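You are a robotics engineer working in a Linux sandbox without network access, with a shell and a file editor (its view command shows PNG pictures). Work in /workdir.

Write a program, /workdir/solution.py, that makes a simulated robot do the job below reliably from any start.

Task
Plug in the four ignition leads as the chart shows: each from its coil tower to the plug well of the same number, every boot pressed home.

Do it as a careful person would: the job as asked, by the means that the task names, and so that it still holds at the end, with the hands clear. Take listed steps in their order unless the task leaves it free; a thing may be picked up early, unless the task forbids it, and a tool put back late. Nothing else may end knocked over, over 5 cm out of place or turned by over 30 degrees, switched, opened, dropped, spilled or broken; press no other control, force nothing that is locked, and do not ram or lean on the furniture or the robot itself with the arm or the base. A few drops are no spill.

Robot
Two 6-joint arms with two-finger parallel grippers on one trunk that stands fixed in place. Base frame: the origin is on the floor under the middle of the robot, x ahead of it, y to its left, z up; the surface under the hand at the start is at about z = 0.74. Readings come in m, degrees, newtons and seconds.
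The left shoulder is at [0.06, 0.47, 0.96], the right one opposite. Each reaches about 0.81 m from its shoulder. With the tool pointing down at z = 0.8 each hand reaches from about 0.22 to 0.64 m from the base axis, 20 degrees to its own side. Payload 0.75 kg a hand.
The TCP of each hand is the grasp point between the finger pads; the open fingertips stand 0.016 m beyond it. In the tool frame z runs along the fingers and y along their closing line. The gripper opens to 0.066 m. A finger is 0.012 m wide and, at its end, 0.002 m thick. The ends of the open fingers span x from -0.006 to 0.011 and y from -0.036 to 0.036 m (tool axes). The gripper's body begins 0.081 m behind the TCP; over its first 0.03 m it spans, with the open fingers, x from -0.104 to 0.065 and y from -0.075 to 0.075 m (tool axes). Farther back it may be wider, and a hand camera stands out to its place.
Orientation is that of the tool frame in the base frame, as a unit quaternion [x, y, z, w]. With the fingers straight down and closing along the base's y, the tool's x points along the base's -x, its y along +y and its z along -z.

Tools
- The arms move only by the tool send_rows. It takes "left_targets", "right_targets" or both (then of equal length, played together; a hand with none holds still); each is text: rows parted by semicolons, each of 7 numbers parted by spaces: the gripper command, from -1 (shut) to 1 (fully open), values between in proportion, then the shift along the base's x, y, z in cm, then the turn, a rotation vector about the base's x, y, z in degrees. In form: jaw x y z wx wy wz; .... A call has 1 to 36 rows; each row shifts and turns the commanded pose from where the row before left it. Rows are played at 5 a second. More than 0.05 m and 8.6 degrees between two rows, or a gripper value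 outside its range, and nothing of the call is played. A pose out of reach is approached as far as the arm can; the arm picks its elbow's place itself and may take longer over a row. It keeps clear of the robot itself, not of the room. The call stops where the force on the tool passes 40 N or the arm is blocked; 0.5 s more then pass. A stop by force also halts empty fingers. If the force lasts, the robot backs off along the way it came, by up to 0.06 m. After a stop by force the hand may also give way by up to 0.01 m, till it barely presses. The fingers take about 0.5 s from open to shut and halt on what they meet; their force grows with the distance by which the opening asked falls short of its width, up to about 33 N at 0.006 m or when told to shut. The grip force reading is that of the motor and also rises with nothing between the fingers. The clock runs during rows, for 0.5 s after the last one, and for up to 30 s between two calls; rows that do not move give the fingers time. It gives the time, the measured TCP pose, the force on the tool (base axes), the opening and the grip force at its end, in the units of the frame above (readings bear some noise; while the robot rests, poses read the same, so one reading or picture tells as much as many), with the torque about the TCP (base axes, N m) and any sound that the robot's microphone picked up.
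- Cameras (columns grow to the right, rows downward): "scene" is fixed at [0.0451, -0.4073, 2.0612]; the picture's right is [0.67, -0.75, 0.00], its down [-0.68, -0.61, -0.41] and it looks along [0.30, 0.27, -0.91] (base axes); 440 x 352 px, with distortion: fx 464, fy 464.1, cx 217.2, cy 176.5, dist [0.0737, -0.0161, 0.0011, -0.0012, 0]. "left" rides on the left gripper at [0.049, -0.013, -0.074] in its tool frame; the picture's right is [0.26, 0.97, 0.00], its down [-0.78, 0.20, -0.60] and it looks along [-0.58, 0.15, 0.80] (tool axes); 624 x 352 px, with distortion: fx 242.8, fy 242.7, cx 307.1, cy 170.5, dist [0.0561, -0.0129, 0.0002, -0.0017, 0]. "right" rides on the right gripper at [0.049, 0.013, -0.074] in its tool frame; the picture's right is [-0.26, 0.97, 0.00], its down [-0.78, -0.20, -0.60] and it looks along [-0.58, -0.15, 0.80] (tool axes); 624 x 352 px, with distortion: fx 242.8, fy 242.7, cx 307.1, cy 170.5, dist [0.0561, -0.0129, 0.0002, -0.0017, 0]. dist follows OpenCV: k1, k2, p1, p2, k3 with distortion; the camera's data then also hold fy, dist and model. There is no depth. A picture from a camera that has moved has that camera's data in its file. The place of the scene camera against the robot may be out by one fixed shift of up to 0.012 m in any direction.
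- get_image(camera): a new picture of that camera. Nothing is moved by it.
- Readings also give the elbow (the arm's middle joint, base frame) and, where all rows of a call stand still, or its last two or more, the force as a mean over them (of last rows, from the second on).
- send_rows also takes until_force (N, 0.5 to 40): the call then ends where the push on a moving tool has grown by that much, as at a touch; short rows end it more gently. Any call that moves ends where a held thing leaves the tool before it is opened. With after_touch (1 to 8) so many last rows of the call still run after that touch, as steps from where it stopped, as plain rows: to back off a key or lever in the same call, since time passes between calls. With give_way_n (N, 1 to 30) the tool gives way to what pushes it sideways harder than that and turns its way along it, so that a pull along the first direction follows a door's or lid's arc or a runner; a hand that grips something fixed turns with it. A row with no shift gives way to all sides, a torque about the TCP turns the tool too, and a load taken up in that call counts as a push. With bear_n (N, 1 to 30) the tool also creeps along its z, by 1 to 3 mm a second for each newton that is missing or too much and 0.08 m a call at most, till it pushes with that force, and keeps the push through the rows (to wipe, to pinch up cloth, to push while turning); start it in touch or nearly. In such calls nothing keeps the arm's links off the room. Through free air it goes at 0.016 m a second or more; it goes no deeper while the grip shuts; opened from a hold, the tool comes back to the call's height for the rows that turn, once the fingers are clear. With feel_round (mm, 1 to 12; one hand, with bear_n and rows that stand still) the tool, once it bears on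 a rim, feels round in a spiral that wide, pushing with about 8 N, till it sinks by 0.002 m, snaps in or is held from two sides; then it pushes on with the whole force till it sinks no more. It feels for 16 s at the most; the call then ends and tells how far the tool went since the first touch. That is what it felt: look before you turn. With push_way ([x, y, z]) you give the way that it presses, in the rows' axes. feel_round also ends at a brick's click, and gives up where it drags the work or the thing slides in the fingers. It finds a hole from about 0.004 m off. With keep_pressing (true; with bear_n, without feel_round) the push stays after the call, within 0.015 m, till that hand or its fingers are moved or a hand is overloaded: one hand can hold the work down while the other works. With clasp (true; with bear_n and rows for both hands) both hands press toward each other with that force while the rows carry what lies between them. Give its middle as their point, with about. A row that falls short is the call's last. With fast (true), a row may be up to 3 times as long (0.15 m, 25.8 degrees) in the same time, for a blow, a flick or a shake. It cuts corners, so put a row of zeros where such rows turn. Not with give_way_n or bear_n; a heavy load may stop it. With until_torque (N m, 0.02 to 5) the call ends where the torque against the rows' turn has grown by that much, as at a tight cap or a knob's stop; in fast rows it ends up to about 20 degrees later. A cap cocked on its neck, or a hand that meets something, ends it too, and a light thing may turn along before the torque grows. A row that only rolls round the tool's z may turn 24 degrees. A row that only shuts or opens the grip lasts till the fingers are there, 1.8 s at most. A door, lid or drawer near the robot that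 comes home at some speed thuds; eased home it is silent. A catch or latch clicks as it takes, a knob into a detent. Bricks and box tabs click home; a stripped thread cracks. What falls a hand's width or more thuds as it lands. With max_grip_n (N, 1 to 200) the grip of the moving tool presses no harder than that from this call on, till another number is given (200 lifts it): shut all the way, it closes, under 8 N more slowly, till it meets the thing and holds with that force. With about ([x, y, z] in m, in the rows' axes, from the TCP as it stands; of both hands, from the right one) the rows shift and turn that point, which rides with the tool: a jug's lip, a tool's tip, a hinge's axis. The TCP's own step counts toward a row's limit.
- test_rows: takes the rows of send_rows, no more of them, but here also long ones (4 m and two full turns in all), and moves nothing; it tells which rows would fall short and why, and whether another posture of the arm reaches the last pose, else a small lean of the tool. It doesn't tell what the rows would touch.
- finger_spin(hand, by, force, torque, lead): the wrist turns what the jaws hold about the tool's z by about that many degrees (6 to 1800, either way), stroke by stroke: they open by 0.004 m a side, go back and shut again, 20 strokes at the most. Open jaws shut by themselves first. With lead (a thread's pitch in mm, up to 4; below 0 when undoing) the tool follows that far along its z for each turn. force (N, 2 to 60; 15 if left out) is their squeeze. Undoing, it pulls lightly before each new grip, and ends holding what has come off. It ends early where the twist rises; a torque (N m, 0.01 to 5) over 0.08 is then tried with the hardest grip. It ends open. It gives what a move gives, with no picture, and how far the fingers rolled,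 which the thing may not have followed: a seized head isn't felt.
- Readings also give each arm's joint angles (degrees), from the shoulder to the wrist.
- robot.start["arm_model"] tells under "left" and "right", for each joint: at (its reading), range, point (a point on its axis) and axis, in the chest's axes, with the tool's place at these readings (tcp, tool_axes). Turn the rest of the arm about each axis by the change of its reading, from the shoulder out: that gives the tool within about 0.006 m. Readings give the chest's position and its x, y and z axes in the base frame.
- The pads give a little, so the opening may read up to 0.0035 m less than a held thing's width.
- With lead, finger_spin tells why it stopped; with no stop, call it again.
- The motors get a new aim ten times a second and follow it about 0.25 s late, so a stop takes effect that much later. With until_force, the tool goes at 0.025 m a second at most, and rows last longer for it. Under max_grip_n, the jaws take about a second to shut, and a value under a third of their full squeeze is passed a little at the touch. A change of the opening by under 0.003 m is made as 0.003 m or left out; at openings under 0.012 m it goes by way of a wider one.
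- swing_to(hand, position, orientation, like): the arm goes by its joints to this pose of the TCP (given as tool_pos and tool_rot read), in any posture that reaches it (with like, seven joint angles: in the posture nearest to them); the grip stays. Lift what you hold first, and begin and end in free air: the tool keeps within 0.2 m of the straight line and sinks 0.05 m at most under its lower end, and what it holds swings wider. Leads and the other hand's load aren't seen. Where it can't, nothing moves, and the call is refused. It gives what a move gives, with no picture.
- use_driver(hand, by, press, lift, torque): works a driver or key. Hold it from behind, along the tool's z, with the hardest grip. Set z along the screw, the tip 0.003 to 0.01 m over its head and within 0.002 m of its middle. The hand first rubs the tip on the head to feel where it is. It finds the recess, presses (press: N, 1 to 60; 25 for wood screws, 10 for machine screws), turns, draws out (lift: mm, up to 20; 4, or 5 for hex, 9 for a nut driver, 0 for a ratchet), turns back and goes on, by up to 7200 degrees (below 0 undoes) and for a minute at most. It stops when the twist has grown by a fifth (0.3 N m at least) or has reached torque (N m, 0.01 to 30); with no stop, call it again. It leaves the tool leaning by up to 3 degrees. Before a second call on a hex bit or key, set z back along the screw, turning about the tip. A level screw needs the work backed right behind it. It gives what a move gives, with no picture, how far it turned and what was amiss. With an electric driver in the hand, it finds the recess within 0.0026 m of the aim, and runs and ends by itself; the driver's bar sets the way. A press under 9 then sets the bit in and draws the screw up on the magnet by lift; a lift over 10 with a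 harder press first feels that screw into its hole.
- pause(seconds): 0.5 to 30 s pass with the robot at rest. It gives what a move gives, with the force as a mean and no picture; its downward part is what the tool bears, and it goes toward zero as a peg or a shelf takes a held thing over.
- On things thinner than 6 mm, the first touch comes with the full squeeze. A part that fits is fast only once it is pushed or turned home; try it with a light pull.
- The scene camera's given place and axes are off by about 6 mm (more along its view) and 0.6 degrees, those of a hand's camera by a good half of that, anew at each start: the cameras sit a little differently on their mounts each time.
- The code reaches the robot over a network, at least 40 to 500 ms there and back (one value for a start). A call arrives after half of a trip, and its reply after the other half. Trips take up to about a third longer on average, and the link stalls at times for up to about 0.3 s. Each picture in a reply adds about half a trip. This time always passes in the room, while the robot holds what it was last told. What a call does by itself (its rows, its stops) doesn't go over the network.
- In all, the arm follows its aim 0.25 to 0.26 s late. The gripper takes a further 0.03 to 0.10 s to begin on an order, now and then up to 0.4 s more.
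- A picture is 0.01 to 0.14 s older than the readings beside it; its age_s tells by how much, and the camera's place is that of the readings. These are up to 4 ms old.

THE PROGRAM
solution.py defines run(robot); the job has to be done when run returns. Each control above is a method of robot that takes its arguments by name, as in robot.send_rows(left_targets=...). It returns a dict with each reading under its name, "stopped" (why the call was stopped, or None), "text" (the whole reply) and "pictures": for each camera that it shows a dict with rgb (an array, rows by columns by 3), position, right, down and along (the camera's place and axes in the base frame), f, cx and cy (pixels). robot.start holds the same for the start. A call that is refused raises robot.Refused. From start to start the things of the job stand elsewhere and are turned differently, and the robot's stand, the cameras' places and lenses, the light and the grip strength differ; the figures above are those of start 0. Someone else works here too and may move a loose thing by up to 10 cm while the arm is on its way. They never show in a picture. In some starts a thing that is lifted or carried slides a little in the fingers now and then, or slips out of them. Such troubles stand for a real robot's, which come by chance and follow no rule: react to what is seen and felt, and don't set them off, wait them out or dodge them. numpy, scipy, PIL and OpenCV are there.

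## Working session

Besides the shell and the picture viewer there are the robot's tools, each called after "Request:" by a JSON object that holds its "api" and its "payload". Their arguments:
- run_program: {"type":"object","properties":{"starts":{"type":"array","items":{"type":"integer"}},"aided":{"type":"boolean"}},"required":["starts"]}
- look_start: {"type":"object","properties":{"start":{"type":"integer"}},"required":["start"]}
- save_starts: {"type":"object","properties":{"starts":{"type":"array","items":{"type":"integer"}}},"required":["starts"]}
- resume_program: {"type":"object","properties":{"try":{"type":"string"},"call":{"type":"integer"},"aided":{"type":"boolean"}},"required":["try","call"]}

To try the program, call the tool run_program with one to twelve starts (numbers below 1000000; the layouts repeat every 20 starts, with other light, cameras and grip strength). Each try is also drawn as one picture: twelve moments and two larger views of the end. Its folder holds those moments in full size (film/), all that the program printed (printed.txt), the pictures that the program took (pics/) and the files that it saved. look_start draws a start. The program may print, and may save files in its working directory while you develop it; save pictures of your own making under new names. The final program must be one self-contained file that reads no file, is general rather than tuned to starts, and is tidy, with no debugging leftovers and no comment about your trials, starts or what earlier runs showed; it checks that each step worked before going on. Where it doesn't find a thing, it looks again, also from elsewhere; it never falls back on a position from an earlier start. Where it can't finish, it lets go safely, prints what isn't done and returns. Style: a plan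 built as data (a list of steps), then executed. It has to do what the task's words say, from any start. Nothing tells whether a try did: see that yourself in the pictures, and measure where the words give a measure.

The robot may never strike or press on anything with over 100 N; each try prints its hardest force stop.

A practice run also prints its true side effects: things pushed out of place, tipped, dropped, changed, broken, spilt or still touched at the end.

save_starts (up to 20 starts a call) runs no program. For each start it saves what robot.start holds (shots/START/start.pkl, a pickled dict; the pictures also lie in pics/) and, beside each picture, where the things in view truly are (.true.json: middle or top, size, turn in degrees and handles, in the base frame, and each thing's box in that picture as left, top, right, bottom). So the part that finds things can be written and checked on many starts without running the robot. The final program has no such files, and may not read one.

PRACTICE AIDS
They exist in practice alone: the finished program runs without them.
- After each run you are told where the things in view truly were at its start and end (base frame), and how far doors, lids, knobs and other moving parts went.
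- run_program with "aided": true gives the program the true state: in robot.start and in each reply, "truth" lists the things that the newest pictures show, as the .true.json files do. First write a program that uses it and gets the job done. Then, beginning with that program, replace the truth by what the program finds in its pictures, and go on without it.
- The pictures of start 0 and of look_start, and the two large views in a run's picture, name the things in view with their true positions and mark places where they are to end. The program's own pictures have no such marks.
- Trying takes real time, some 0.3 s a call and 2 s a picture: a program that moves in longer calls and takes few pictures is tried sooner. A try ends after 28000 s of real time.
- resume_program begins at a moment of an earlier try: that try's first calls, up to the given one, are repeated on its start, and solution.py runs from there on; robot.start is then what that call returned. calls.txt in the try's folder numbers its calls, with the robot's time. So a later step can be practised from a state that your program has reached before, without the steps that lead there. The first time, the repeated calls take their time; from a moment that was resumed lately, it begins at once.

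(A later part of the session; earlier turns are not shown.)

```bash
cd /workdir && cat src/e_motion.py src/d_boots.py
```

```text
# ---------------------------------------------------------------- motion

SLACK = rad([0.16, 0.55, 0.38, 0.25, 0.25, 0.25])  # how far an aim may lead a joint that friction holds
STIFFNESS = np.array([90.0, 245.0, 290.0, 55.0, 85.0, 15.0])  # of the joints, N m a radian


class Trouble(Exception):
    """A step did not work."""


class Hand:
    """One arm with its gripper and camera. The poses it takes and gives are true ones."""

    def __init__(self, robot, name, survey):
        self.robot, self.name, self.survey, self.arm = robot, name, survey, survey.arms[name]
        self.reply, self.opening = robot.start, 0.066
        self.aim, self.lead = self.arm.inverse(self.arm.first_pose), np.zeros(6)
        self.parked, self.snapped = False, False
        self.taken_at = None  # the pose at which the held boot was picked up

    def reading(self, what):
        return np.array(self.reply[f"{self.name}_{what}"])

    @property
    def joints(self):
        return self.arm.inverse(pose(self.reading("tool_pos"), Rotation.from_quat(self.reading("tool_rot")).as_matrix()))

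    @property
    def pose(self):
        return self.survey.tool(self.name, self.joints)

    @property
    def force(self):
        return self.reading("contact_force")

    @property
    def holding(self):
        return self.opening == 0 and 0.008 < self.reading("gripper_width") < 0.031

    @property
    def sag(self):
        """How far the aim has to lie beyond the joints in free air, friction aside."""
        return self.aim - self.lead - self.joints

    def joints_for(self, tool):
        return self.arm.inverse(tool) - self.survey.joint_errors(self.name)

    def ease(self, tool):
        """How far (radians) a pose is from the limits of the joints."""
        joints = self.joints_for(tool)
        return min((joints - self.arm.low).min(), (self.arm.high - joints).min())

    def jacobian(self, point):
        """How a point of the tool moves with the joints."""
        shift, spin = np.split(self.arm.jacobian(self.joints), 2)
        return shift + np.cross(spin.T, self.pose[:3, :3] @ point).T

    def play(self, aims, rest=0):
        """Send the joints through these aims, one a row, and rest for some rows."""
        aims = list(aims)
        aims += [aims[-1] if aims else self.aim] * rest
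        jaw, self.parked = np.clip(self.opening / 0.033 - 1, -1, 1), False
        for first in range(0, len(aims), 36):
            path = [self.aim] + aims[first:first + 36]
            poses = [self.arm.forward(aim) for aim in path]
            rows = [np.r_[jaw, 100 * (b - a)[:3, 3], np.degrees(rotvec(b[:3, :3] @ a[:3, :3].T))]
                    for a, b in zip(poses, poses[1:])]
            text = ";".join(" ".join(f"{value:.4f}" for value in row) for row in rows)
            try:
                self.reply = self.robot.send_rows(**{f"{self.name}_targets": text})
            except self.robot.Refused as refusal:
                raise Trouble(f"a move was refused: {refusal}") from refusal
            self.aim = path[-1]
            self.snapped |= "snap" in self.reply["text"]
            for change in np.diff(path, axis=0):
                self.lead = np.clip(self.lead + change, -SLACK, SLACK)
            if self.reply["stopped"] or "out of reach" in self.reply["text"]:
                self.aim, self.lead = self.joints, np.zeros(6)
                raise Trouble(f"the {self.name} arm fell short: {self.reply['stopped'] or 'out of reach'}")

    def line(self, start, end, stride=0.03):
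        """Evenly spaced aims from one to another, close enough for rows."""
        poses = [self.arm.forward(aim) for aim in np.linspace(start, end, 9)]
        count = max(max(norm((b - a)[:3, 3]) / stride, norm(rotvec(b[:3, :3] @ a[:3, :3].T)) / rad(7))
                    for a, b in zip(poses, poses[1:]))
        return list(np.linspace(start, end, int(8 * count) + 2)[1:])

    def move(self, *tools, stride=0.03, rest=1):
        """Go through these poses, or as near to them as the joints allow."""
        aims = [self.aim]
        for tool in tools:
            aim = np.clip(self.joints_for(tool), self.arm.low + rad(2), self.arm.high - rad(2))
            aims += self.line(aims[-1], aim, stride)
        self.play(aims[1:], rest)

    def correct(self, tool):
        """Make a short move that allows for the joints' sag and friction."""
        change = self.joints_for(tool) - self.joints
        self.play(self.line(self.aim, self.aim + change + np.sign(change) * SLACK - self.lead, 0.008))

    def rise(self, height):
        """The change of the joints that lifts the tool straight up."""
        return self.joints_for(shifted(self.pose, UP * height)) - self.joints_for(self.pose)

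    def step(self, point, shift):
        """Shift a point of the tool finely. The wrist only follows the change of height."""
        jacobian, wrist = self.jacobian(point), self.rise(shift[2])[3:]
        change = np.linalg.solve(jacobian[:, :3], shift - jacobian[:, 3:] @ wrist)
        change += (np.sign(change) * SLACK[:3] - self.lead[:3]) * (abs(change) > rad(0.04))
        self.play(self.line(self.aim, self.aim + np.r_[change, wrist], 0.008))

    def glide(self, point, goal, within):
        """Lower a point of the tool to a place, the more slowly the farther it is off sideways."""
        for _ in range(14):
            miss = goal - place(self.pose, point)
            off = norm(miss[:2])
            if miss[2] > -0.0015 and off < within:
                return
            down = 0.003 if off > within else 0.006
            self.step(point, np.r_[0.8 * miss[:2], np.clip(miss[2], -down, max(miss[2] - 0.002, 0))])

    def push(self, point, force, sunk):
        """Follow a point of the tool that has sunk, and add a force there by aiming beyond the soft joints."""
        self.play(self.line(self.aim, self.aim + self.rise(-sunk) + force @ self.jacobian(point) / STIFFNESS))

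    def grip(self, opening):
        self.opening = opening
        self.play([], rest=2)

    def look(self):
        view = View(self.robot.get_image(camera=self.name)["pictures"][self.name], self.reading("gripper_width"))
        self.survey.register(self.name, view)
        return view

    def viewpoints(self, target, distance, heading, lean):
        """Poses in reach, nearest first to the one asked, whose camera sees the target clear of the fingers."""
        sight = self.survey.mount(self.name)[:3, 3] + distance * np.array([-np.sin(rad(13)), 0, np.cos(rad(13))])
        changes = sorted(product(range(-60, 61, 10), range(-30, 41, 10)), key=norm)
        tools = (tool_pose(target, rad(heading + veer), rad(lean + tilt), sight) for veer, tilt in changes)
        return (tool for tool in tools if self.ease(tool) > rad(8))
# ---------------------------------------------------------------- boots
# A boot's frame lies in the middle of its square body, with z towards the end that is plugged in.


def revolved(*profile):
    return np.vstack([circle(16) * radius + UP * z for z, radius in profile]) / 1000


def rounded_box(half_sizes, radius):
    angles = np.linspace(0, np.pi / 2, 4)
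    octant = np.array([level(a) * np.cos(b) + UP * np.sin(b) for a in angles for b in angles])
    corner = np.array(half_sizes) - radius + radius * octant
    return np.vstack([corner * signs for signs in product((1, -1), repeat=3)]) / 1000


def dots(towards, across, along):
    return np.array(list(product([towards], across, along))) / 1000


COLOURS = {1: "red", 2: "yellow", 3: "green", 4: "blue"}
BOOT_HALF = 0.0103
BODY = rounded_box((10.1, 10.1, 17.45), 3.2)
CONE = revolved((-17.4, 6.65), (-27.6, 4.05))
BAND_EDGES = (-0.0101, -0.0047)


@dataclass(eq=False)
class Kind:
    """What sets a long boot apart from a short one."""

    name: str
    fixture: Fixture
    nose: np.ndarray  # points on the part that goes into the socket
    nose_dots: np.ndarray
    nose_colour: str
    heading: float  # of the tool that plugs it in, where nothing speaks against it

    @property
    def tip(self):
        return UP * self.nose[:, 2].max()

    def height(self, frame):
        """How far a boot's middle is over its lowest point."""
        return -(np.vstack([BODY, self.nose]) @ frame[2, :3]).min()


LONG = Kind("long", COVER, revolved((17.4, 7.75), (55.4, 7.75), (57.4, 5.75)), dots(7, (-3, 3), (24, 34, 44, 52)), "stem", rad(-10))
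SHORT = Kind("short", COIL, revolved((17.4, 3.75), (31.7, 3.75), (33.6, 3.25), (35, 1.9), (35.5, 0)),
             dots(3, (-1, 1), (23, 27, 31)), "brass", rad(45))


@dataclass(eq=False)
class Boot:
    number: int
    colour: str
    kind: Kind
    partner: "Boot" = None  # at the lead's other end
    frame: np.ndarray = None  # where it was last seen or left
    entered: bool = False  # it stands in its socket
    seated: bool = False

    def __str__(self):
        return f"{self.kind.name} boot {self.number} ({self.colour})"


def likeness(view, boot, centres, axes):
    """How much the picture looks like this boot at each of many places, from 0 to 1."""
    across = unit(np.cross(axes, view.camera[:3, 3] - centres))
    frames = np.stack([np.cross(across, axes), across, axes], 1)

    def share(colour, points, hidden=0.35):
        pixels = view.project(centres[:, None] + points @ frames)
        return np.where(view.shows(pixels), view.sample(view.colours[colour], pixels), hidden).mean(1)

    band = share(boot.colour, dots(9, (-4, 0, 4), (-8.5, -6.5)), 0)
    body = share("dark", np.vstack([dots(9, (-4.5, 4.5), (-13.5, -1.5, 14.5)), dots(4, [0], (-22, -26))]))
    cable = share(boot.colour, dots(2, [0], (-32, -35)))
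    beside = share(boot.colour, dots(0, (-17, 17), [-7.5]), 0)
    backwards = share("stem", dots(5, (-4, 0, 4), (-37, -43)), 0)
    nose = share(boot.kind.nose_colour, boot.kind.nose_dots, 0.1) * (1 - backwards**2)
    nose *= 1 - 0.2 * share(boot.kind.nose_colour, dots(0, [0], [5]) + boot.kind.tip, 0)
    return band * body**2 * (0.6 + 0.4 * cable) * (1 - 0.8 * beside) * (1 if boot.entered else nose)


def frame_along(centre, axis, up=UP):
    across = unit(np.cross(axis, up))
    return pose(centre, np.column_stack([np.cross(across, axis), across, axis]))


def search_boot(view, boot, floor, rises=(0, 0.008, 0.02), dips=(0, 15, 30, 45, 60)):
    """The likeliest frame of a boot whose colour band is some patch of its colour, and its likeness.

    The boot is tried at several rises over a floor, with its tip dipping by several angles.
    """
    mask = (view.colours[boot.colour] * view.free > 0.5).astype(np.uint8)
    _, _, stats, middles = cv2.connectedComponentsWithStats(mask)
    rays, headings, best = view.rays(middles), circle(60), (None, 0.0)
    if boot.partner.entered:
        stats[norm(np.cross(rays, boot.partner.frame[:3, 3] - view.camera[:3, 3]), axis=1) < 0.025] = 0
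    for dip, rise in product(rad(dips), rises):
        axes = headings * np.cos(dip) - UP * np.sin(dip)
        height = floor + rise + boot.kind.height(frame_along(0 * UP, axes[0])) + 0.0075 * np.sin(dip) + 0.008 * np.cos(dip)
        bands = view.on_level(rays, height)
        scales = view.focal[0] / np.maximum((bands - view.camera[:3, 3]) @ view.camera[:3, 2], 1e-3)
        areas = stats[:, cv2.CC_STAT_AREA] / scales**2
        for k in np.flatnonzero((areas > 2e-5) & (areas < 4e-4) & (scales > 450)):
            centres = bands[k] + 0.008 * unit(rays[k] - axes * (axes @ rays[k])[:, None]) + 0.0075 * axes
            scores = likeness(view, boot, centres, axes) * (1 - 2 * rise - 0.05 * dip)
            if scores.max() > best[1]:
                best = frame_along(centres[scores.argmax()], axes[scores.argmax()]), scores.max()
    return best


def search_near(view, boot, frame, spread):
    """The likeliest frame of a boot within about `spread` (a shift and a turn) of a given one."""
    draws = np.random.default_rng(0).normal(size=(3, 1500, 6))
    for shrink, draw in zip((1, 0.5, 0.25), draws):
        changes = draw * spread * shrink
        axes = Rotation.from_rotvec(changes[:, 3:]).apply(UP) @ frame[:3, :3].T
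        scores = likeness(view, boot, place(frame, changes[:, :3]), axes)
        good = np.argsort(scores - 0.01 * (draw**2).sum(1))[-30:]
        frame = frame @ nudge(changes[good].mean(0))
    return frame, scores[good].mean()


def boot_edges(view, boot, frame):
    """Points of a boot's visible edges, their outward normals in the picture, and what rises across them."""
    parts = [(BODY, "value"), (CONE, "value"), (boot.kind.nose, boot.kind.nose_colour)][:2 if boot.entered else 3]
    hulls, edges = [], []
    for points, _ in parts:
        pixels = view.project(place(frame, points)).astype(np.float32)
        order = cv2.convexHull(pixels, returnPoints=False)[:, 0]
        hulls.append((points[order], pixels[order]))
    for (points, pixels), (_, feature) in zip(hulls, parts):
        sides = np.roll(pixels, -1, 0) - pixels
        lengths = norm(sides, axis=1)
        marks = np.arange(0, lengths.sum() - 0.1, max(2, lengths.sum() / 60))
        side = np.searchsorted(lengths.cumsum(), marks, "right")
        part = 1 - ((lengths.cumsum()[side] - marks) / lengths[side])[:, None]
        spots = pixels[side] + part * sides[side]
        clear = [all(other is pixels or cv2.pointPolygonTest(other, spot.tolist(), True) < -1.5 for _, other in hulls)
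                 for spot in spots]
        on_edge = points[side] + part * (np.roll(points, -1, 0) - points)[side]
        edges.append((on_edge[clear], (unit(sides[side])[:, ::-1] * [1, -1])[clear], feature))
    eye = place(inv(frame), view.camera[:3, 3])
    for face in circle(4):
        if unit(eye - face * BOOT_HALF) @ face > 0.3:
            for z, outwards in zip(BAND_EDGES, (1, -1)):
                points = face * BOOT_HALF + np.cross(face, UP) * np.linspace(-0.006, 0.006, 7)[:, None] + UP * z
                pixels = view.project(place(frame, points))
                normal = unit(pixels[-1] - pixels[0])[::-1] * [1, -1]
                inwards = view.project(place(frame, points[0] + UP * 0.001 * outwards)) - pixels[0]
                edges.append((points, np.tile(normal * np.sign(normal @ inwards), (7, 1)), "value"))
    return [edge for edge in edges if len(edge[0])]


def fit_boot(view, boot, start, expected, spread, width=1.0, hints=lambda frame: []):
    """Fit a boot's edges to a picture from a first frame, given the expected one and the spread of that.

    The boot may be rolled anyhow, and squeezed to a width along the expected y. `hints` gives
    further misses of a frame. Gives the frame and the share of its edges that were found.
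    """
    def frame_of(state, squash=1.0):
        return rolled(expected @ nudge(np.r_[state[:5], 0]) @ np.diag([1, squash, 1, 1]), state[5])

    def project(state, points):
        return view.project(place(frame_of(state, state[6]), points))

    def fit(roll):
        squash = min(width / np.ptp(BODY @ turn(UP * roll)[1]), 1)
        prior, change = np.r_[np.zeros(5), roll, squash], inv(expected) @ start
        guess = np.r_[change[:3, 3], np.cross(UP, change[:3, 2])[:2], roll, squash]
        information = np.diag(1 / np.r_[spread, rad(10), 0.005 if squash > 0.97 else 0.1] ** 2)
        for reach, noise in ((8, 2.0), (6, 1.2), (4, 0.8), (4, 0.6)):
            edges = boot_edges(view, boot, frame_of(guess, guess[6]))
            offsets, strengths = np.hstack([
                best_match(view.profiles(view.features[feature], project(guess, points), normals, reach), STEP)
                for points, normals, feature in edges])
            points, normals = (np.vstack([edge[k] for edge in edges]) for k in (0, 1))
            pixels = project(guess, points)
            shown = view.shows(pixels)
            weights = np.clip(strengths / 0.1 - 0.5, 0, 1) * shown / noise

            def misses(state):
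                across = ((project(state, points) - pixels) * normals).sum(1)
                return np.r_[(across - offsets) * weights, hints(frame_of(state))]

            guess, _ = adjust(misses, guess, prior, information, 2)
        agreed = (weights > 0) * np.exp(-(offsets / 2) ** 2)
        return frame_of(guess), agreed.sum() / max(shown.sum(), 40), guess, pixels, offsets, agreed > .5, shown

    best = max(map(fit, rad([0, -25, 25, 45])), key=lambda item: item[1])
    fit_boot.last = best[2], None, *best[3:]  # DEV
    return best[:2]


def cable_ends(view, colour, height):
    """The ends of the visible stretches of a cable that lies at a height, each with the way it points."""
    count, labels, stats, _ = cv2.connectedComponentsWithStats((view.colours[colour] * view.free > 0.5).astype(np.uint8))
    for label in range(1, count):
        if stats[label, cv2.CC_STAT_AREA] > 40:
            points = view.on_level(view.rays(np.argwhere(labels == label)[:, ::-1]), height)
            along = np.linalg.svd(points - points.mean(0), full_matrices=False)[2][0]
            if np.ptp(points @ along) > 0.035:
                yield from ((points[(points @ way).argmax()], way) for way in (along, -along))


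def crossings(view, height):
    """(upper lead, lower lead, place) wherever a cable goes under another one."""
    for lower, colour in COLOURS.items():
        for end, way in cable_ends(view, colour, height):
            beyond = view.project(end + 0.003 * way + 0.004 * circle(16))
            shares = {name: view.sample(image, beyond).mean() for name, image in view.colours.items()}
            if view.shows(beyond).all() and shares["dark"] < 0.4 and norm(end - view.camera[:3, 3]) < 0.45:
                yield from ((upper, lower, end) for upper in COLOURS if upper != lower and shares[COLOURS[upper]] > 0.15)
```

Request:
{"api": "run_program", "payload": {"starts": [34,35,36,38,39]}}

```text
start 34: the program ran to its end; ended at 564 s after 415 calls; force stops 0; side effects: none; picture: runs/022_start34/film.png
truly, at the start (base frame, m): red ignition lead middle [0.379, -0.04, 0.744]; red long boot middle [0.398, 0.3, 0.75], turned -94.0 degrees; red short boot middle [0.36, -0.369, 0.75], turned -103.0 degrees; yellow ignition lead middle [0.285, -0.055, 0.744]; yellow long boot middle [0.263, 0.265, 0.75], turned -81.0 degrees; yellow short boot middle [0.299, -0.364, 0.75], turned 90.0 degrees; green ignition lead middle [0.406, -0.054, 0.745]; green long boot middle [0.409, 0.187, 0.75], turned -91.0 degrees; green short boot middle [0.403, -0.284, 0.75], turned 112.0 degrees; blue ignition lead middle [0.312, -0.022, 0.745]; blue long boot middle [0.32, 0.203, 0.75], turned -98.0 degrees; blue short boot middle [0.321, -0.237, 0.75], turned 99.0 degrees
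truly, at the end (base frame, m): red ignition lead middle [0.539, -0.021, 0.96]; red long boot middle [0.515, 0.185, 0.805], turned -5.0 degrees; red short boot middle [0.539, -0.225, 0.821], turned -130.0 degrees; yellow ignition lead middle [0.515, -0.1, 0.951]; yellow long boot middle [0.515, 0.097, 0.805], turned -10.0 degrees; yellow short boot middle [0.491, -0.283, 0.821], turned 134.0 degrees; green ignition lead middle [0.517, -0.113, 0.931]; green long boot middle [0.515, 0.009, 0.806], turned -10.0 degrees; green short boot middle [0.491, -0.225, 0.821], turned -130.0 degrees; blue ignition lead middle [0.527, -0.18, 0.927]; blue long boot middle [0.515, -0.079, 0.806], turned -30.0 degrees; blue short boot middle [0.539, -0.283, 0.821], turned 135.0 degrees

start 35: the program ran to its end; ended at 614 s after 420 calls; force stops 0; side effects: none; picture: runs/022_start35/film.png
truly, at the start (base frame, m): red ignition lead middle [0.33, -0.137, 0.744]; red long boot middle [0.317, 0.204, 0.75], turned -89.0 degrees; red short boot middle [0.342, -0.466, 0.75], turned 89.0 degrees; yellow ignition lead middle [0.268, -0.058, 0.744]; yellow long boot middle [0.275, 0.263, 0.75], turned -87.0 degrees; yellow short boot middle [0.262, -0.368, 0.75], turned -139.0 degrees; green ignition lead middle [0.393, -0.175, 0.745]; green long boot middle [0.398, 0.066, 0.75], turned -92.0 degrees; green short boot middle [0.389, -0.405, 0.75], turned -101.0 degrees; blue ignition lead middle [0.303, -0.132, 0.745]; blue long boot middle [0.297, 0.094, 0.75], turned -92.0 degrees; blue short boot middle [0.309, -0.346, 0.75], turned 85.0 degrees
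truly, at the end (base frame, m): red ignition lead middle [0.552, -0.128, 0.954]; red long boot middle [0.515, 0.085, 0.805], turned -8.0 degrees; red short boot middle [0.539, -0.325, 0.821], turned 135.0 degrees; yellow ignition lead middle [0.536, -0.2, 0.947]; yellow long boot middle [0.515, -0.003, 0.805], turned -9.0 degrees; yellow short boot middle [0.491, -0.383, 0.821], turned -135.0 degrees; green ignition lead middle [0.519, -0.222, 0.925]; green long boot middle [0.515, -0.091, 0.805], turned -10.0 degrees; green short boot middle [0.491, -0.325, 0.821], turned 140.0 degrees; blue ignition lead middle [0.528, -0.28, 0.927]; blue long boot middle [0.515, -0.179, 0.806], turned -10.0 degrees; blue short boot middle [0.539, -0.383, 0.821], turned 134.0 degrees

start 36: the program ran to its end; ended at 577 s after 440 calls; force stops 0; side effects: none; picture: runs/022_start36/film.png
truly, at the start (base frame, m): red ignition lead middle [0.364, 0.031, 0.744]; red long boot middle [0.38, 0.372, 0.75], turned -94.0 degrees; red short boot middle [0.348, -0.298, 0.75], turned 88.0 degrees; yellow ignition lead middle [0.286, 0.06, 0.744]; yellow long boot middle [0.309, 0.38, 0.75], turned -90.0 degrees; yellow short boot middle [0.264, -0.249, 0.75], turned 120.0 degrees; green ignition lead middle [0.396, -0.067, 0.745]; green long boot middle [0.402, 0.174, 0.75], turned -92.0 degrees; green short boot middle [0.39, -0.296, 0.75], turned -102.0 degrees; blue ignition lead middle [0.307, -0.03, 0.745]; blue long boot middle [0.309, 0.196, 0.75], turned -96.0 degrees; blue short boot middle [0.307, -0.245, 0.75], turned 91.0 degrees
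truly, at the end (base frame, m): red ignition lead middle [0.548, -0.02, 0.958]; red long boot middle [0.515, 0.185, 0.805], turned -7.0 degrees; red short boot middle [0.539, -0.225, 0.821], turned -137.0 degrees; yellow ignition lead middle [0.532, -0.098, 0.949]; yellow long boot middle [0.515, 0.097, 0.805], turned -12.0 degrees; yellow short boot middle [0.491, -0.283, 0.821], turned -137.0 degrees; green ignition lead middle [0.515, -0.108, 0.931]; green long boot middle [0.515, 0.009, 0.805], turned -13.0 degrees; green short boot middle [0.491, -0.225, 0.821], turned -137.0 degrees; blue ignition lead middle [0.524, -0.18, 0.926]; blue long boot middle [0.515, -0.079, 0.805], turned -26.0 degrees; blue short boot middle [0.539, -0.283, 0.821], turned 134.0 degrees

start 38: the program ran to its end; ended at 495 s after 407 calls; force stops 0; side effects: none; picture: runs/022_start38/film.png
truly, at the start (base frame, m): red ignition lead middle [0.387, -0.001, 0.744]; red long boot middle [0.376, 0.34, 0.75], turned -90.0 degrees; red short boot middle [0.397, -0.33, 0.75], turned 89.0 degrees; yellow ignition lead middle [0.293, -0.122, 0.744]; yellow long boot middle [0.293, 0.199, 0.75], turned -86.0 degrees; yellow short boot middle [0.294, -0.432, 0.75], turned -137.0 degrees; green ignition lead middle [0.436, -0.143, 0.745]; green long boot middle [0.423, 0.097, 0.75], turned -88.0 degrees; green short boot middle [0.448, -0.373, 0.75], turned -97.0 degrees; blue ignition lead middle [0.343, -0.061, 0.745]; blue long boot middle [0.336, 0.165, 0.75], turned -91.0 degrees; blue short boot middle [0.349, -0.275, 0.75], turned 86.0 degrees
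truly, at the end (base frame, m): red ignition lead middle [0.594, -0.069, 0.96]; red long boot middle [0.565, 0.135, 0.806], turned -11.0 degrees; red short boot middle [0.589, -0.275, 0.821], turned -134.0 degrees; yellow ignition lead middle [0.564, -0.15, 0.952]; yellow long boot middle [0.565, 0.047, 0.805], turned -10.0 degrees; yellow short boot middle [0.541, -0.333, 0.821], turned 135.0 degrees; green ignition lead middle [0.568, -0.162, 0.93]; green long boot middle [0.565, -0.041, 0.805], turned 5.0 degrees; green short boot middle [0.541, -0.275, 0.822], turned 135.0 degrees; blue ignition lead middle [0.577, -0.231, 0.927]; blue long boot middle [0.565, -0.129, 0.805], turned -10.0 degrees; blue short boot middle [0.589, -0.332, 0.821], turned 135.0 degrees

start 39: the program ran to its end; ended at 583 s after 414 calls; force stops 0; side effects: none; picture: runs/022_start39/film.png
truly, at the start (base frame, m): red ignition lead middle [0.373, -0.151, 0.744]; red long boot middle [0.385, 0.188, 0.75], turned -102.0 degrees; red short boot middle [0.375, -0.48, 0.75], turned 89.0 degrees; yellow ignition lead middle [0.274, -0.103, 0.744]; yellow long boot middle [0.283, 0.218, 0.75], turned -88.0 degrees; yellow short boot middle [0.265, -0.412, 0.75], turned -138.0 degrees; green ignition lead middle [0.402, -0.156, 0.745]; green long boot middle [0.407, 0.084, 0.75], turned -90.0 degrees; green short boot middle [0.412, -0.386, 0.75], turned 85.0 degrees; blue ignition lead middle [0.322, -0.064, 0.745]; blue long boot middle [0.321, 0.162, 0.75], turned -93.0 degrees; blue short boot middle [0.323, -0.279, 0.75], turned 84.0 degrees
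truly, at the end (base frame, m): red ignition lead middle [0.544, -0.126, 0.957]; red long boot middle [0.515, 0.085, 0.805], turned -9.0 degrees; red short boot middle [0.539, -0.325, 0.821], turned 135.0 degrees; yellow ignition lead middle [0.528, -0.202, 0.948]; yellow long boot middle [0.515, -0.003, 0.805], turned -9.0 degrees; yellow short boot middle [0.491, -0.383, 0.821], turned 135.0 degrees; green ignition lead middle [0.519, -0.213, 0.93]; green long boot middle [0.515, -0.091, 0.805], turned -11.0 degrees; green short boot middle [0.491, -0.325, 0.821], turned -136.0 degrees; blue ignition lead middle [0.529, -0.281, 0.927]; blue long boot middle [0.515, -0.179, 0.805], turned -11.0 degrees; blue short boot middle [0.539, -0.383, 0.821], turned 135.0 degrees
```

```bash
cd /workdir && for s in 34 35 36 38 39; do echo == $s; grep -i -E "trouble|not done|giving" runs/022_start$s/printed.txt | cut -c1-200 | head; done; cat dev/brief.py; cat dev/rec.py
```

```text
== 34
== 35
== 36
== 38
== 39
import sys,re,glob,pickle,numpy as np
def brief(dd,full):
    log=pickle.load(open(dd+'/log.pkl','rb'));n=0;out=[];cur='';pr=[];key=None;bad=False;rows=[];checks=[]
    def flush():
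        nonlocal pr,cur
        if pr:
            m=max(p[1] for p in pr);cur+=f" P{len(pr)}({pr[-1][0]:.0f}mm {m:.0f}N{'!' if pr[-1][2] else ''})";pr=[]
    for k,a,r in log:
        if r and 'n' in r: n=r['n']
        if k!='dev': continue
        w=a['what'];b=a['boot'] and f"{a['boot'][0]}{a['boot'][2][0].upper()}"
        if w=='press': pr.append((a['miss'][2]*1000,a['force'][2],a['snapped']));continue
        flush()
        if w=='gap' and not cur: checks.append(f"{b}:{a['gap']*1000:.1f}"+('' if a['quality']>.7 and a['score']>.5 else f"(q{a['quality']:.2f} s{a['score']:.2f})"));continue
        if w in('calibrated','scan'): continue
        if w=='order':
            checks.append(a['crossed'].replace(' ',''));continue
        if w=='sight':
            if not a['rings']: checks.append('NOSIGHT')
            continue
        if not cur: cur=f'{n:3d} {b}'
        if w=='find': cur+=f" f{a['score']:.1f}"
        elif w=='grasp': cur+=f" {a['hand'][0].upper()}{a['angle']:.0f}"+(f"r{a['roll']:.0f}" if abs(a['roll'])>1 else '')+(f"(m{a['merit']:.1f})" if a['merit']<.6 else '')
        elif w=='measure': cur+=f" q{a['quality']:.2f}"+(f"/dip{-np.degrees(np.arcsin(a['frame'][2,2])):.0f}" if abs(a['frame'][2,2])>.15 else '')+(f"/rest{a['rest']:.1f}" if abs(a['rest'])>1.5 else '')
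        elif w=='gripped': cur+=f" w{a['width']*1000:.0f}"+(f" miss{(a['miss']*1000).round().astype(int)}" if abs(a['miss']).max()>.0025 else '')
        elif w=='held': cur+=(f" h{a['quality']:.2f}" if a['quality']<.75 else '')+(f" H{(a['held'][:3,3]*1000).round().astype(int)}" if abs(a['held'][:3,3]-[.0025,0,.0075]).max()>.004 else '')
        elif w=='carry': cur+=f" hd{a['heading']:.0f}"+(f"(m{a['merit']:.1f})" if a['merit']<.6 else '')
        elif w=='shove': cur+=f" SHOVE{'!' if a['snapped'] else ''}"
        elif w=='gap': cur+=f" g{a['gap']*1000:.1f}"+('' if a['quality']>.7 else f"(q{a['quality']:.2f})")
        elif w=='TROUBLE': cur+=f" **@{n} {a['why'][:70]}**"
        elif w=='done': rows.append(cur+('' if a['seated'] else ' NOT'));cur=''
        else: cur+=' '+w.upper()
    rows.append(cur)
    print('==',dd.split('/')[-1],'checks',' '.join(checks))
    for r in rows:
        if r and (full or re.search(r'\*\*|NOT|SHOVE|P.*P| h0| H\[|3\dN|f0\.[01]|\(m|miss|q0\.[0-5]|[A-Z]{4}',r)): print(r)
    t=open(dd+'/dev.txt').read()
    if 'Traceback' in t: print(t[-500:])
full='-a' in sys.argv
for d in [a for a in sys.argv[1:] if a[0]!='-']:
    d,_,only=d.partition(':')
    for dd in sorted(glob.glob(f'/workdir/runs/{int(d):03d}_start{only or "*"}'),key=lambda s:int(s.split('start')[-1])): brief(dd,full)

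# ---- dev recorder
import pickle, traceback, time
np.set_printoptions(precision=4, suppress=True, linewidth=220)
class Rec:
    def __init__(s, robot):
        s.r, s.start, s.Refused, s.n = robot, robot.start, robot.Refused, 0
        s.log = [('start', {}, s.slim(robot.start))]; s.truth = robot.start.get('truth')
    def slim(s, r):
        d = dict(r); d['pictures'] = {c: {k: v for k, v in p.items() if k != 'rgb'} for c, p in (r.get('pictures') or {}).items()}
        return d
    def note(s, kind, **k): s.log.append((kind, k, None))
    def __getattr__(s, name):
        def f(**k):
            r = getattr(s.r, name)(**k); s.n += 1; d = s.slim(r); d['n'] = s.n; s.log.append((name, k, d))
            if r.get('truth'): s.truth = r['truth']
            return r
        return f
_play = Hand.play
def play(self, aims, *a, **k):
    try: return _play(self, aims, *a, **k)
    finally: self.robot.note('aim', hand=self.name, aim=self.aim.copy(), joints=self.joints, wrench=np.r_[self.reading('contact_force'), self.reading('ft_torque')])
Hand.play = play
OUT=open('dev.txt','w')
def dev(what, boot=None, **k):
    REC.note('dev', what=what, boot=None if boot is None else (boot.number, boot.colour, boot.kind.name), **k)
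    def fmt(n,v):
        if isinstance(v,np.ndarray) and v.shape==(4,4): return f"{(v[:3,3]*1000).round(1)} ax{v[:3,2].round(3)}"
        if n in('miss','gap','width'): return np.round(np.array(v)*1000,1)
        if isinstance(v,dict): return {a:round(float(b),2) for a,b in v.items()}
        return np.round(v,2) if isinstance(v,(float,np.ndarray,np.floating)) else v
    print(REC.n, what, '' if boot is None else f'{boot.number}{boot.kind.name[0].upper()}', *[f'{n}={fmt(n,v)}' for n,v in k.items()], file=OUT, flush=True)
_run = run
def run(robot):
    global REC
    REC = Rec(robot)
    try: _run(REC)
    except Exception: print(traceback.format_exc()[-600:]); print(traceback.format_exc(),file=OUT,flush=True)
    finally: pickle.dump(REC.log, open('log.pkl', 'wb'))
```

View /workdir/runs/022_start38/film.png

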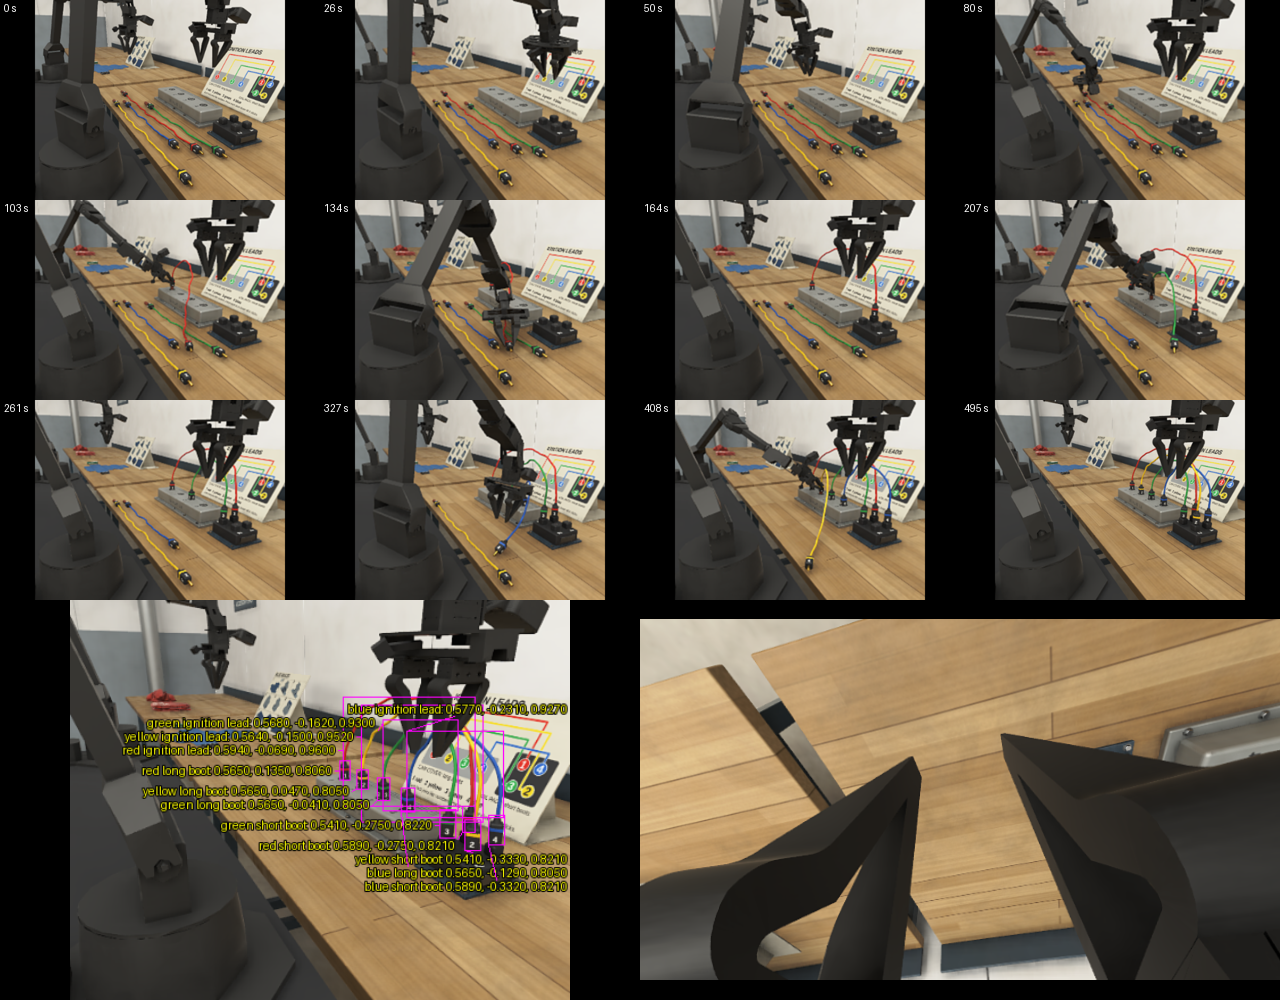

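```bash
cd /workdir && python dev/brief.py 22
```

```text
== 022_start34 checks {(1,3):1} 1L:0.2 2L:-0.2 3L:0.5 4L:1.2 1S:-0.7 2S:-0.6(q0.64 s0.95) 3S:0.3(q0.60 s1.00) 4S:-1.3(q0.64 s0.99)
 84 1S f0.8 q0.90 R52 q0.92 q0.93 w14 miss[ 0  0 -4] hd50 P5(3mm 16N) P13(18mm 29N!) g-1.4
137 3L f1.0 q0.90 L52r-15(m-0.2) q0.89 q0.89 w14 hd-10 P13(38mm 18N!) g0.2
182 3S f1.0 q0.92/dip35 R52r30 q0.86/dip35 q0.85/dip36 w14 hd50 P12(16mm 30N!) g-0.2
271 4S f0.8 q0.90/dip48 R52 q0.91/dip47 q0.89/dip47 w14 hd45 H[7 0 7] H[7 0 7] P12(18mm 30N!) g-1.1
== 022_start35 checks {} 1L:-0.4 2L:0.3 3L:0.3 4L:1.5 1S:-0.4(q0.64 s0.10) 1S:-0.9 2S:-1.2(q0.50 s0.74) 3S:-0.9(q0.50 s0.97) 4S:-0.6
== 022_start36 checks {} 1L:-0.7 2L:-1.5 3L:-0.5 4L:-0.4 1S:-0.4 2S:-0.2(q0.64 s1.00) 3S:-1.4(q0.51 s1.00) 4S:-0.9
174 3S f0.8 q0.89/dip31 R52r15 q0.89/dip30 q0.91/dip30 w14 hd45 P4(2mm 16N) P11(17mm 24N!) g-1.2
279 4S f0.8 q0.94/dip36 R52r-30 q0.90/dip36 q0.91/dip36 w14 hd45 P6(0mm 16N) P10(17mm 22N!) g-1.3
338 2L f1.0 q0.93/rest2.2 L52 q0.91/rest2.8 q0.92/rest3.9 w14 miss[ 3 -4  0] hd-10 P15(41mm 21N!) g-1.5
== 022_start38 checks {} 1L:0.4 2L:-0.4 3L:-1.2 4L:-0.5 1S:-0.5 2S:-0.6(q0.51 s0.68) 3S:0.9(q0.59 s1.00) 4S:-0.4
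127 3L f1.0 q0.93 R46(m0.5) q0.93 q0.93 w14 hd5 P14(40mm 20N!) g-0.8
212 4L f1.0 q0.92 R46(m0.5) q0.93/rest-2.5 q0.93/rest-2.0 w14 hd-10 P14(40mm 18N!) g-1.2
== 022_start39 checks {} 1L:-0.7 2L:-1.3 3L:-0.5 4L:0.0 1S:0.1 2S:-0.4(q0.46 s0.92) 3S:-0.6(q0.49 s0.91) 4S:0.1
134 3L f1.0 q0.90 R68(m0.5) q0.85/rest-2.6 q0.87/rest-3.3 w13 hd-10 P14(39mm 15N!) g-0.8
350 2S f0.3 q0.87 R52 q0.86 q0.87/rest-1.5 w13 hd45 P4(3mm 16N) P8(16mm 21N!) g-0.9(q0.68)
```

Request:
{"api": "run_program", "payload": {"starts": [1040,2141,3262,4383,5404,6525,7646,8767]}}

```text
start 1040: the program ran to its end; ended at 592 s after 429 calls; force stops 0; side effects: none; picture: runs/023_start1040/film.png
truly, at the start (base frame, m): red ignition lead middle [0.449, -0.093, 0.744]; red long boot middle [0.447, 0.248, 0.75], turned -91.0 degrees; red short boot middle [0.45, -0.422, 0.75], turned 91.0 degrees; yellow ignition lead middle [0.317, -0.123, 0.744]; yellow long boot middle [0.304, 0.197, 0.75], turned -84.0 degrees; yellow short boot middle [0.33, -0.432, 0.75], turned -134.0 degrees; green ignition lead middle [0.425, -0.096, 0.745]; green long boot middle [0.43, 0.145, 0.75], turned -92.0 degrees; green short boot middle [0.42, -0.325, 0.75], turned -101.0 degrees; blue ignition lead middle [0.349, -0.139, 0.745]; blue long boot middle [0.35, 0.087, 0.75], turned -93.0 degrees; blue short boot middle [0.347, -0.353, 0.75], turned 83.0 degrees
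truly, at the end (base frame, m): red ignition lead middle [0.59, -0.07, 0.96]; red long boot middle [0.565, 0.135, 0.805], turned -11.0 degrees; red short boot middle [0.589, -0.275, 0.821], turned -134.0 degrees; yellow ignition lead middle [0.571, -0.152, 0.95]; yellow long boot middle [0.565, 0.047, 0.805], turned -9.0 degrees; yellow short boot middle [0.541, -0.333, 0.821], turned 135.0 degrees; green ignition lead middle [0.567, -0.161, 0.93]; green long boot middle [0.565, -0.041, 0.805], turned -30.0 degrees; green short boot middle [0.541, -0.275, 0.821], turned -136.0 degrees; blue ignition lead middle [0.577, -0.231, 0.927]; blue long boot middle [0.565, -0.129, 0.805], turned -11.0 degrees; blue short boot middle [0.589, -0.333, 0.822], turned 136.0 degrees

start 2141: the program ran to its end; ended at 640 s after 477 calls; force stops 0; side effects: none; picture: runs/023_start2141/film.png
truly, at the start (base frame, m): red ignition lead middle [0.406, 0.016, 0.744]; red long boot middle [0.413, 0.357, 0.75], turned -93.0 degrees; red short boot middle [0.398, -0.313, 0.75], turned 94.0 degrees; yellow ignition lead middle [0.341, -0.159, 0.744]; yellow long boot middle [0.303, 0.159, 0.75], turned -81.0 degrees; yellow short boot middle [0.383, -0.465, 0.75], turned -94.0 degrees; green ignition lead middle [0.45, -0.108, 0.745]; green long boot middle [0.431, 0.132, 0.75], turned -86.0 degrees; green short boot middle [0.468, -0.337, 0.75], turned -95.0 degrees; blue ignition lead middle [0.34, -0.102, 0.747]; blue long boot middle [0.349, 0.123, 0.75], turned -82.0 degrees; blue short boot middle [0.336, -0.317, 0.75], turned -88.0 degrees
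truly, at the end (base frame, m): red ignition lead middle [0.598, -0.069, 0.959]; red long boot middle [0.565, 0.135, 0.805], turned -9.0 degrees; red short boot middle [0.589, -0.275, 0.821], turned -134.0 degrees; yellow ignition lead middle [0.574, -0.152, 0.949]; yellow long boot middle [0.565, 0.047, 0.805], turned -9.0 degrees; yellow short boot middle [0.541, -0.333, 0.821], turned 135.0 degrees; green ignition lead middle [0.566, -0.158, 0.931]; green long boot middle [0.565, -0.041, 0.805], turned -30.0 degrees; green short boot middle [0.541, -0.275, 0.821], turned -125.0 degrees; blue ignition lead middle [0.577, -0.232, 0.927]; blue long boot middle [0.565, -0.129, 0.805], turned -10.0 degrees; blue short boot middle [0.589, -0.333, 0.821], turned 136.0 degrees

start 3262: the program ran to its end; ended at 623 s after 401 calls; force stops 0; side effects: none; picture: runs/023_start3262/film.png
truly, at the start (base frame, m): red ignition lead middle [0.41, -0.102, 0.744]; red long boot middle [0.439, 0.238, 0.75], turned -96.0 degrees; red short boot middle [0.382, -0.43, 0.75], turned 82.0 degrees; yellow ignition lead middle [0.314, -0.111, 0.744]; yellow long boot middle [0.305, 0.21, 0.75], turned -85.0 degrees; yellow short boot middle [0.322, -0.421, 0.75], turned -135.0 degrees; green ignition lead middle [0.456, -0.119, 0.745]; green long boot middle [0.466, 0.122, 0.75], turned -93.0 degrees; green short boot middle [0.447, -0.348, 0.75], turned -102.0 degrees; blue ignition lead middle [0.361, -0.082, 0.745]; blue long boot middle [0.366, 0.144, 0.75], turned -95.0 degrees; blue short boot middle [0.356, -0.296, 0.75], turned 82.0 degrees
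truly, at the end (base frame, m): red ignition lead middle [0.605, -0.077, 0.955]; red long boot middle [0.565, 0.135, 0.806], turned -10.0 degrees; red short boot middle [0.589, -0.274, 0.821], turned 135.0 degrees; yellow ignition lead middle [0.563, -0.151, 0.952]; yellow long boot middle [0.565, 0.047, 0.805], turned -9.0 degrees; yellow short boot middle [0.541, -0.333, 0.821], turned 135.0 degrees; green ignition lead middle [0.567, -0.167, 0.928]; green long boot middle [0.565, -0.041, 0.805], turned 5.0 degrees; green short boot middle [0.541, -0.275, 0.821], turned 135.0 degrees; blue ignition lead middle [0.577, -0.232, 0.927]; blue long boot middle [0.565, -0.129, 0.805], turned -10.0 degrees; blue short boot middle [0.589, -0.332, 0.821], turned 135.0 degrees

start 4383: the program ran to its end; ended at 563 s after 413 calls; force stops 0; side effects: none; picture: runs/023_start4383/film.png
truly, at the start (base frame, m): red ignition lead middle [0.415, 0.048, 0.744]; red long boot middle [0.403, 0.389, 0.75], turned -89.0 degrees; red short boot middle [0.425, -0.281, 0.75], turned 93.0 degrees; yellow ignition lead middle [0.277, -0.088, 0.744]; yellow long boot middle [0.266, 0.233, 0.75], turned -87.0 degrees; yellow short boot middle [0.306, -0.396, 0.75], turned 126.0 degrees; green ignition lead middle [0.38, -0.041, 0.745]; green long boot middle [0.379, 0.2, 0.75], turned -91.0 degrees; green short boot middle [0.381, -0.27, 0.75], turned -100.0 degrees; blue ignition lead middle [0.31, -0.014, 0.745]; blue long boot middle [0.314, 0.212, 0.75], turned -93.0 degrees; blue short boot middle [0.301, -0.229, 0.75], turned 78.0 degrees
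truly, at the end (base frame, m): red ignition lead middle [0.544, 0.025, 0.956]; red long boot middle [0.515, 0.235, 0.805], turned 0.0 degrees; red short boot middle [0.539, -0.175, 0.821], turned 94.0 degrees; yellow ignition lead middle [0.513, -0.051, 0.952]; yellow long boot middle [0.515, 0.147, 0.805], turned -10.0 degrees; yellow short boot middle [0.491, -0.233, 0.821], turned 140.0 degrees; green ignition lead middle [0.516, -0.068, 0.928]; green long boot middle [0.515, 0.059, 0.805], turned -10.0 degrees; green short boot middle [0.491, -0.175, 0.821], turned 105.0 degrees; blue ignition lead middle [0.526, -0.133, 0.926]; blue long boot middle [0.515, -0.029, 0.805], turned -15.0 degrees; blue short boot middle [0.539, -0.233, 0.821], turned 140.0 degrees

start 5404: the program ran to its end; ended at 546 s after 414 calls; force stops 0; side effects: none; picture: runs/023_start5404/film.png
truly, at the start (base frame, m): red ignition lead middle [0.392, -0.124, 0.744]; red long boot middle [0.395, 0.217, 0.75], turned -92.0 degrees; red short boot middle [0.388, -0.453, 0.75], turned 86.0 degrees; yellow ignition lead middle [0.301, -0.069, 0.744]; yellow long boot middle [0.296, 0.252, 0.75], turned -85.0 degrees; yellow short boot middle [0.307, -0.378, 0.75], turned -136.0 degrees; green ignition lead middle [0.449, -0.062, 0.745]; green long boot middle [0.463, 0.178, 0.75], turned -94.0 degrees; green short boot middle [0.435, -0.291, 0.75], turned -103.0 degrees; blue ignition lead middle [0.352, -0.06, 0.745]; blue long boot middle [0.342, 0.166, 0.75], turned -91.0 degrees; blue short boot middle [0.362, -0.274, 0.75], turned 86.0 degrees
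truly, at the end (base frame, m): red ignition lead middle [0.593, -0.077, 0.957]; red long boot middle [0.565, 0.135, 0.805], turned -10.0 degrees; red short boot middle [0.589, -0.275, 0.821], turned 136.0 degrees; yellow ignition lead middle [0.564, -0.15, 0.951]; yellow long boot middle [0.565, 0.047, 0.805], turned -9.0 degrees; yellow short boot middle [0.541, -0.333, 0.821], turned 136.0 degrees; green ignition lead middle [0.567, -0.159, 0.931]; green long boot middle [0.565, -0.041, 0.805], turned -35.0 degrees; green short boot middle [0.541, -0.275, 0.821], turned -135.0 degrees; blue ignition lead middle [0.577, -0.233, 0.927]; blue long boot middle [0.565, -0.129, 0.805], turned -10.0 degrees; blue short boot middle [0.589, -0.333, 0.821], turned 136.0 degrees

start 6525: the program ran to its end; ended at 509 s after 410 calls; force stops 0; side effects: none; picture: runs/023_start6525/film.png
truly, at the start (base frame, m): red ignition lead middle [0.327, 0.076, 0.744]; red long boot middle [0.319, 0.417, 0.75], turned -90.0 degrees; red short boot middle [0.334, -0.253, 0.75], turned 88.0 degrees; yellow ignition lead middle [0.268, 0.08, 0.744]; yellow long boot middle [0.278, 0.401, 0.75], turned -88.0 degrees; yellow short boot middle [0.259, -0.23, 0.75], turned -138.0 degrees; green ignition lead middle [0.394, -0.028, 0.745]; green long boot middle [0.395, 0.212, 0.751], turned -86.0 degrees; green short boot middle [0.396, -0.258, 0.75], turned -69.0 degrees; blue ignition lead middle [0.396, 0.103, 0.745]; blue long boot middle [0.372, 0.327, 0.75], turned -175.0 degrees; blue short boot middle [0.415, -0.11, 0.75], turned 88.0 degrees
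truly, at the end (base frame, m): red ignition lead middle [0.539, 0.074, 0.958]; red long boot middle [0.515, 0.285, 0.805], turned 0.0 degrees; red short boot middle [0.539, -0.125, 0.821], turned 150.0 degrees; yellow ignition lead middle [0.514, 0.003, 0.952]; yellow long boot middle [0.515, 0.197, 0.805], turned -10.0 degrees; yellow short boot middle [0.491, -0.183, 0.821], turned 145.0 degrees; green ignition lead middle [0.517, -0.008, 0.93]; green long boot middle [0.515, 0.109, 0.805], turned -10.0 degrees; green short boot middle [0.491, -0.125, 0.821], turned -121.0 degrees; blue ignition lead middle [0.526, -0.079, 0.927]; blue long boot middle [0.515, 0.021, 0.805], turned -10.0 degrees; blue short boot middle [0.539, -0.183, 0.821], turned -125.0 degrees

start 7646: the program ran to its end; ended at 508 s after 411 calls; force stops 0; side effects: none; picture: runs/023_start7646/film.png
truly, at the start (base frame, m): red ignition lead middle [0.39, 0.105, 0.744]; red long boot middle [0.419, 0.445, 0.75], turned -96.0 degrees; red short boot middle [0.361, -0.223, 0.75], turned 86.0 degrees; yellow ignition lead middle [0.322, 0.144, 0.744]; yellow long boot middle [0.345, 0.464, 0.75], turned -90.0 degrees; yellow short boot middle [0.3, -0.165, 0.75], turned -141.0 degrees; green ignition lead middle [0.426, 0.036, 0.745]; green long boot middle [0.436, 0.277, 0.75], turned -93.0 degrees; green short boot middle [0.416, -0.193, 0.75], turned -103.0 degrees; blue ignition lead middle [0.357, 0.074, 0.745]; blue long boot middle [0.361, 0.3, 0.75], turned -94.0 degrees; blue short boot middle [0.352, -0.14, 0.75], turned 82.0 degrees
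truly, at the end (base frame, m): red ignition lead middle [0.6, 0.081, 0.958]; red long boot middle [0.565, 0.285, 0.805], turned 6.0 degrees; red short boot middle [0.589, -0.124, 0.821], turned -125.0 degrees; yellow ignition lead middle [0.583, 0.002, 0.948]; yellow long boot middle [0.565, 0.197, 0.805], turned -4.0 degrees; yellow short boot middle [0.541, -0.183, 0.821], turned -125.0 degrees; green ignition lead middle [0.566, -0.016, 0.928]; green long boot middle [0.565, 0.109, 0.805], turned -9.0 degrees; green short boot middle [0.541, -0.125, 0.821], turned 150.0 degrees; blue ignition lead middle [0.576, -0.079, 0.927]; blue long boot middle [0.565, 0.021, 0.805], turned -9.0 degrees; blue short boot middle [0.589, -0.182, 0.821], turned 140.0 degrees

start 8767: the program ran to its end; ended at 530 s after 428 calls; force stops 0; side effects: none; picture: runs/023_start8767/film.png
truly, at the start (base frame, m): red ignition lead middle [0.416, 0.013, 0.744]; red long boot middle [0.447, 0.353, 0.75], turned -92.0 degrees; red short boot middle [0.39, -0.315, 0.75], turned 83.0 degrees; yellow ignition lead middle [0.309, 0.045, 0.744]; yellow long boot middle [0.306, 0.366, 0.75], turned -85.0 degrees; yellow short boot middle [0.313, -0.264, 0.75], turned -136.0 degrees; green ignition lead middle [0.441, -0.035, 0.745]; green long boot middle [0.451, 0.206, 0.75], turned -90.0 degrees; green short boot middle [0.432, -0.264, 0.75], turned 90.0 degrees; blue ignition lead middle [0.358, 0.035, 0.745]; blue long boot middle [0.349, 0.261, 0.75], turned -91.0 degrees; blue short boot middle [0.366, -0.18, 0.75], turned 86.0 degrees
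truly, at the end (base frame, m): red ignition lead middle [0.591, 0.024, 0.957]; red long boot middle [0.565, 0.235, 0.805], turned -4.0 degrees; red short boot middle [0.589, -0.175, 0.821], turned 141.0 degrees; yellow ignition lead middle [0.575, -0.052, 0.948]; yellow long boot middle [0.565, 0.147, 0.805], turned -10.0 degrees; yellow short boot middle [0.541, -0.233, 0.821], turned 136.0 degrees; green ignition lead middle [0.568, -0.058, 0.931]; green long boot middle [0.565, 0.059, 0.805], turned -9.0 degrees; green short boot middle [0.541, -0.175, 0.821], turned -125.0 degrees; blue ignition lead middle [0.576, -0.129, 0.928]; blue long boot middle [0.565, -0.029, 0.805], turned -30.0 degrees; blue short boot middle [0.589, -0.233, 0.821], turned -134.0 degrees
```

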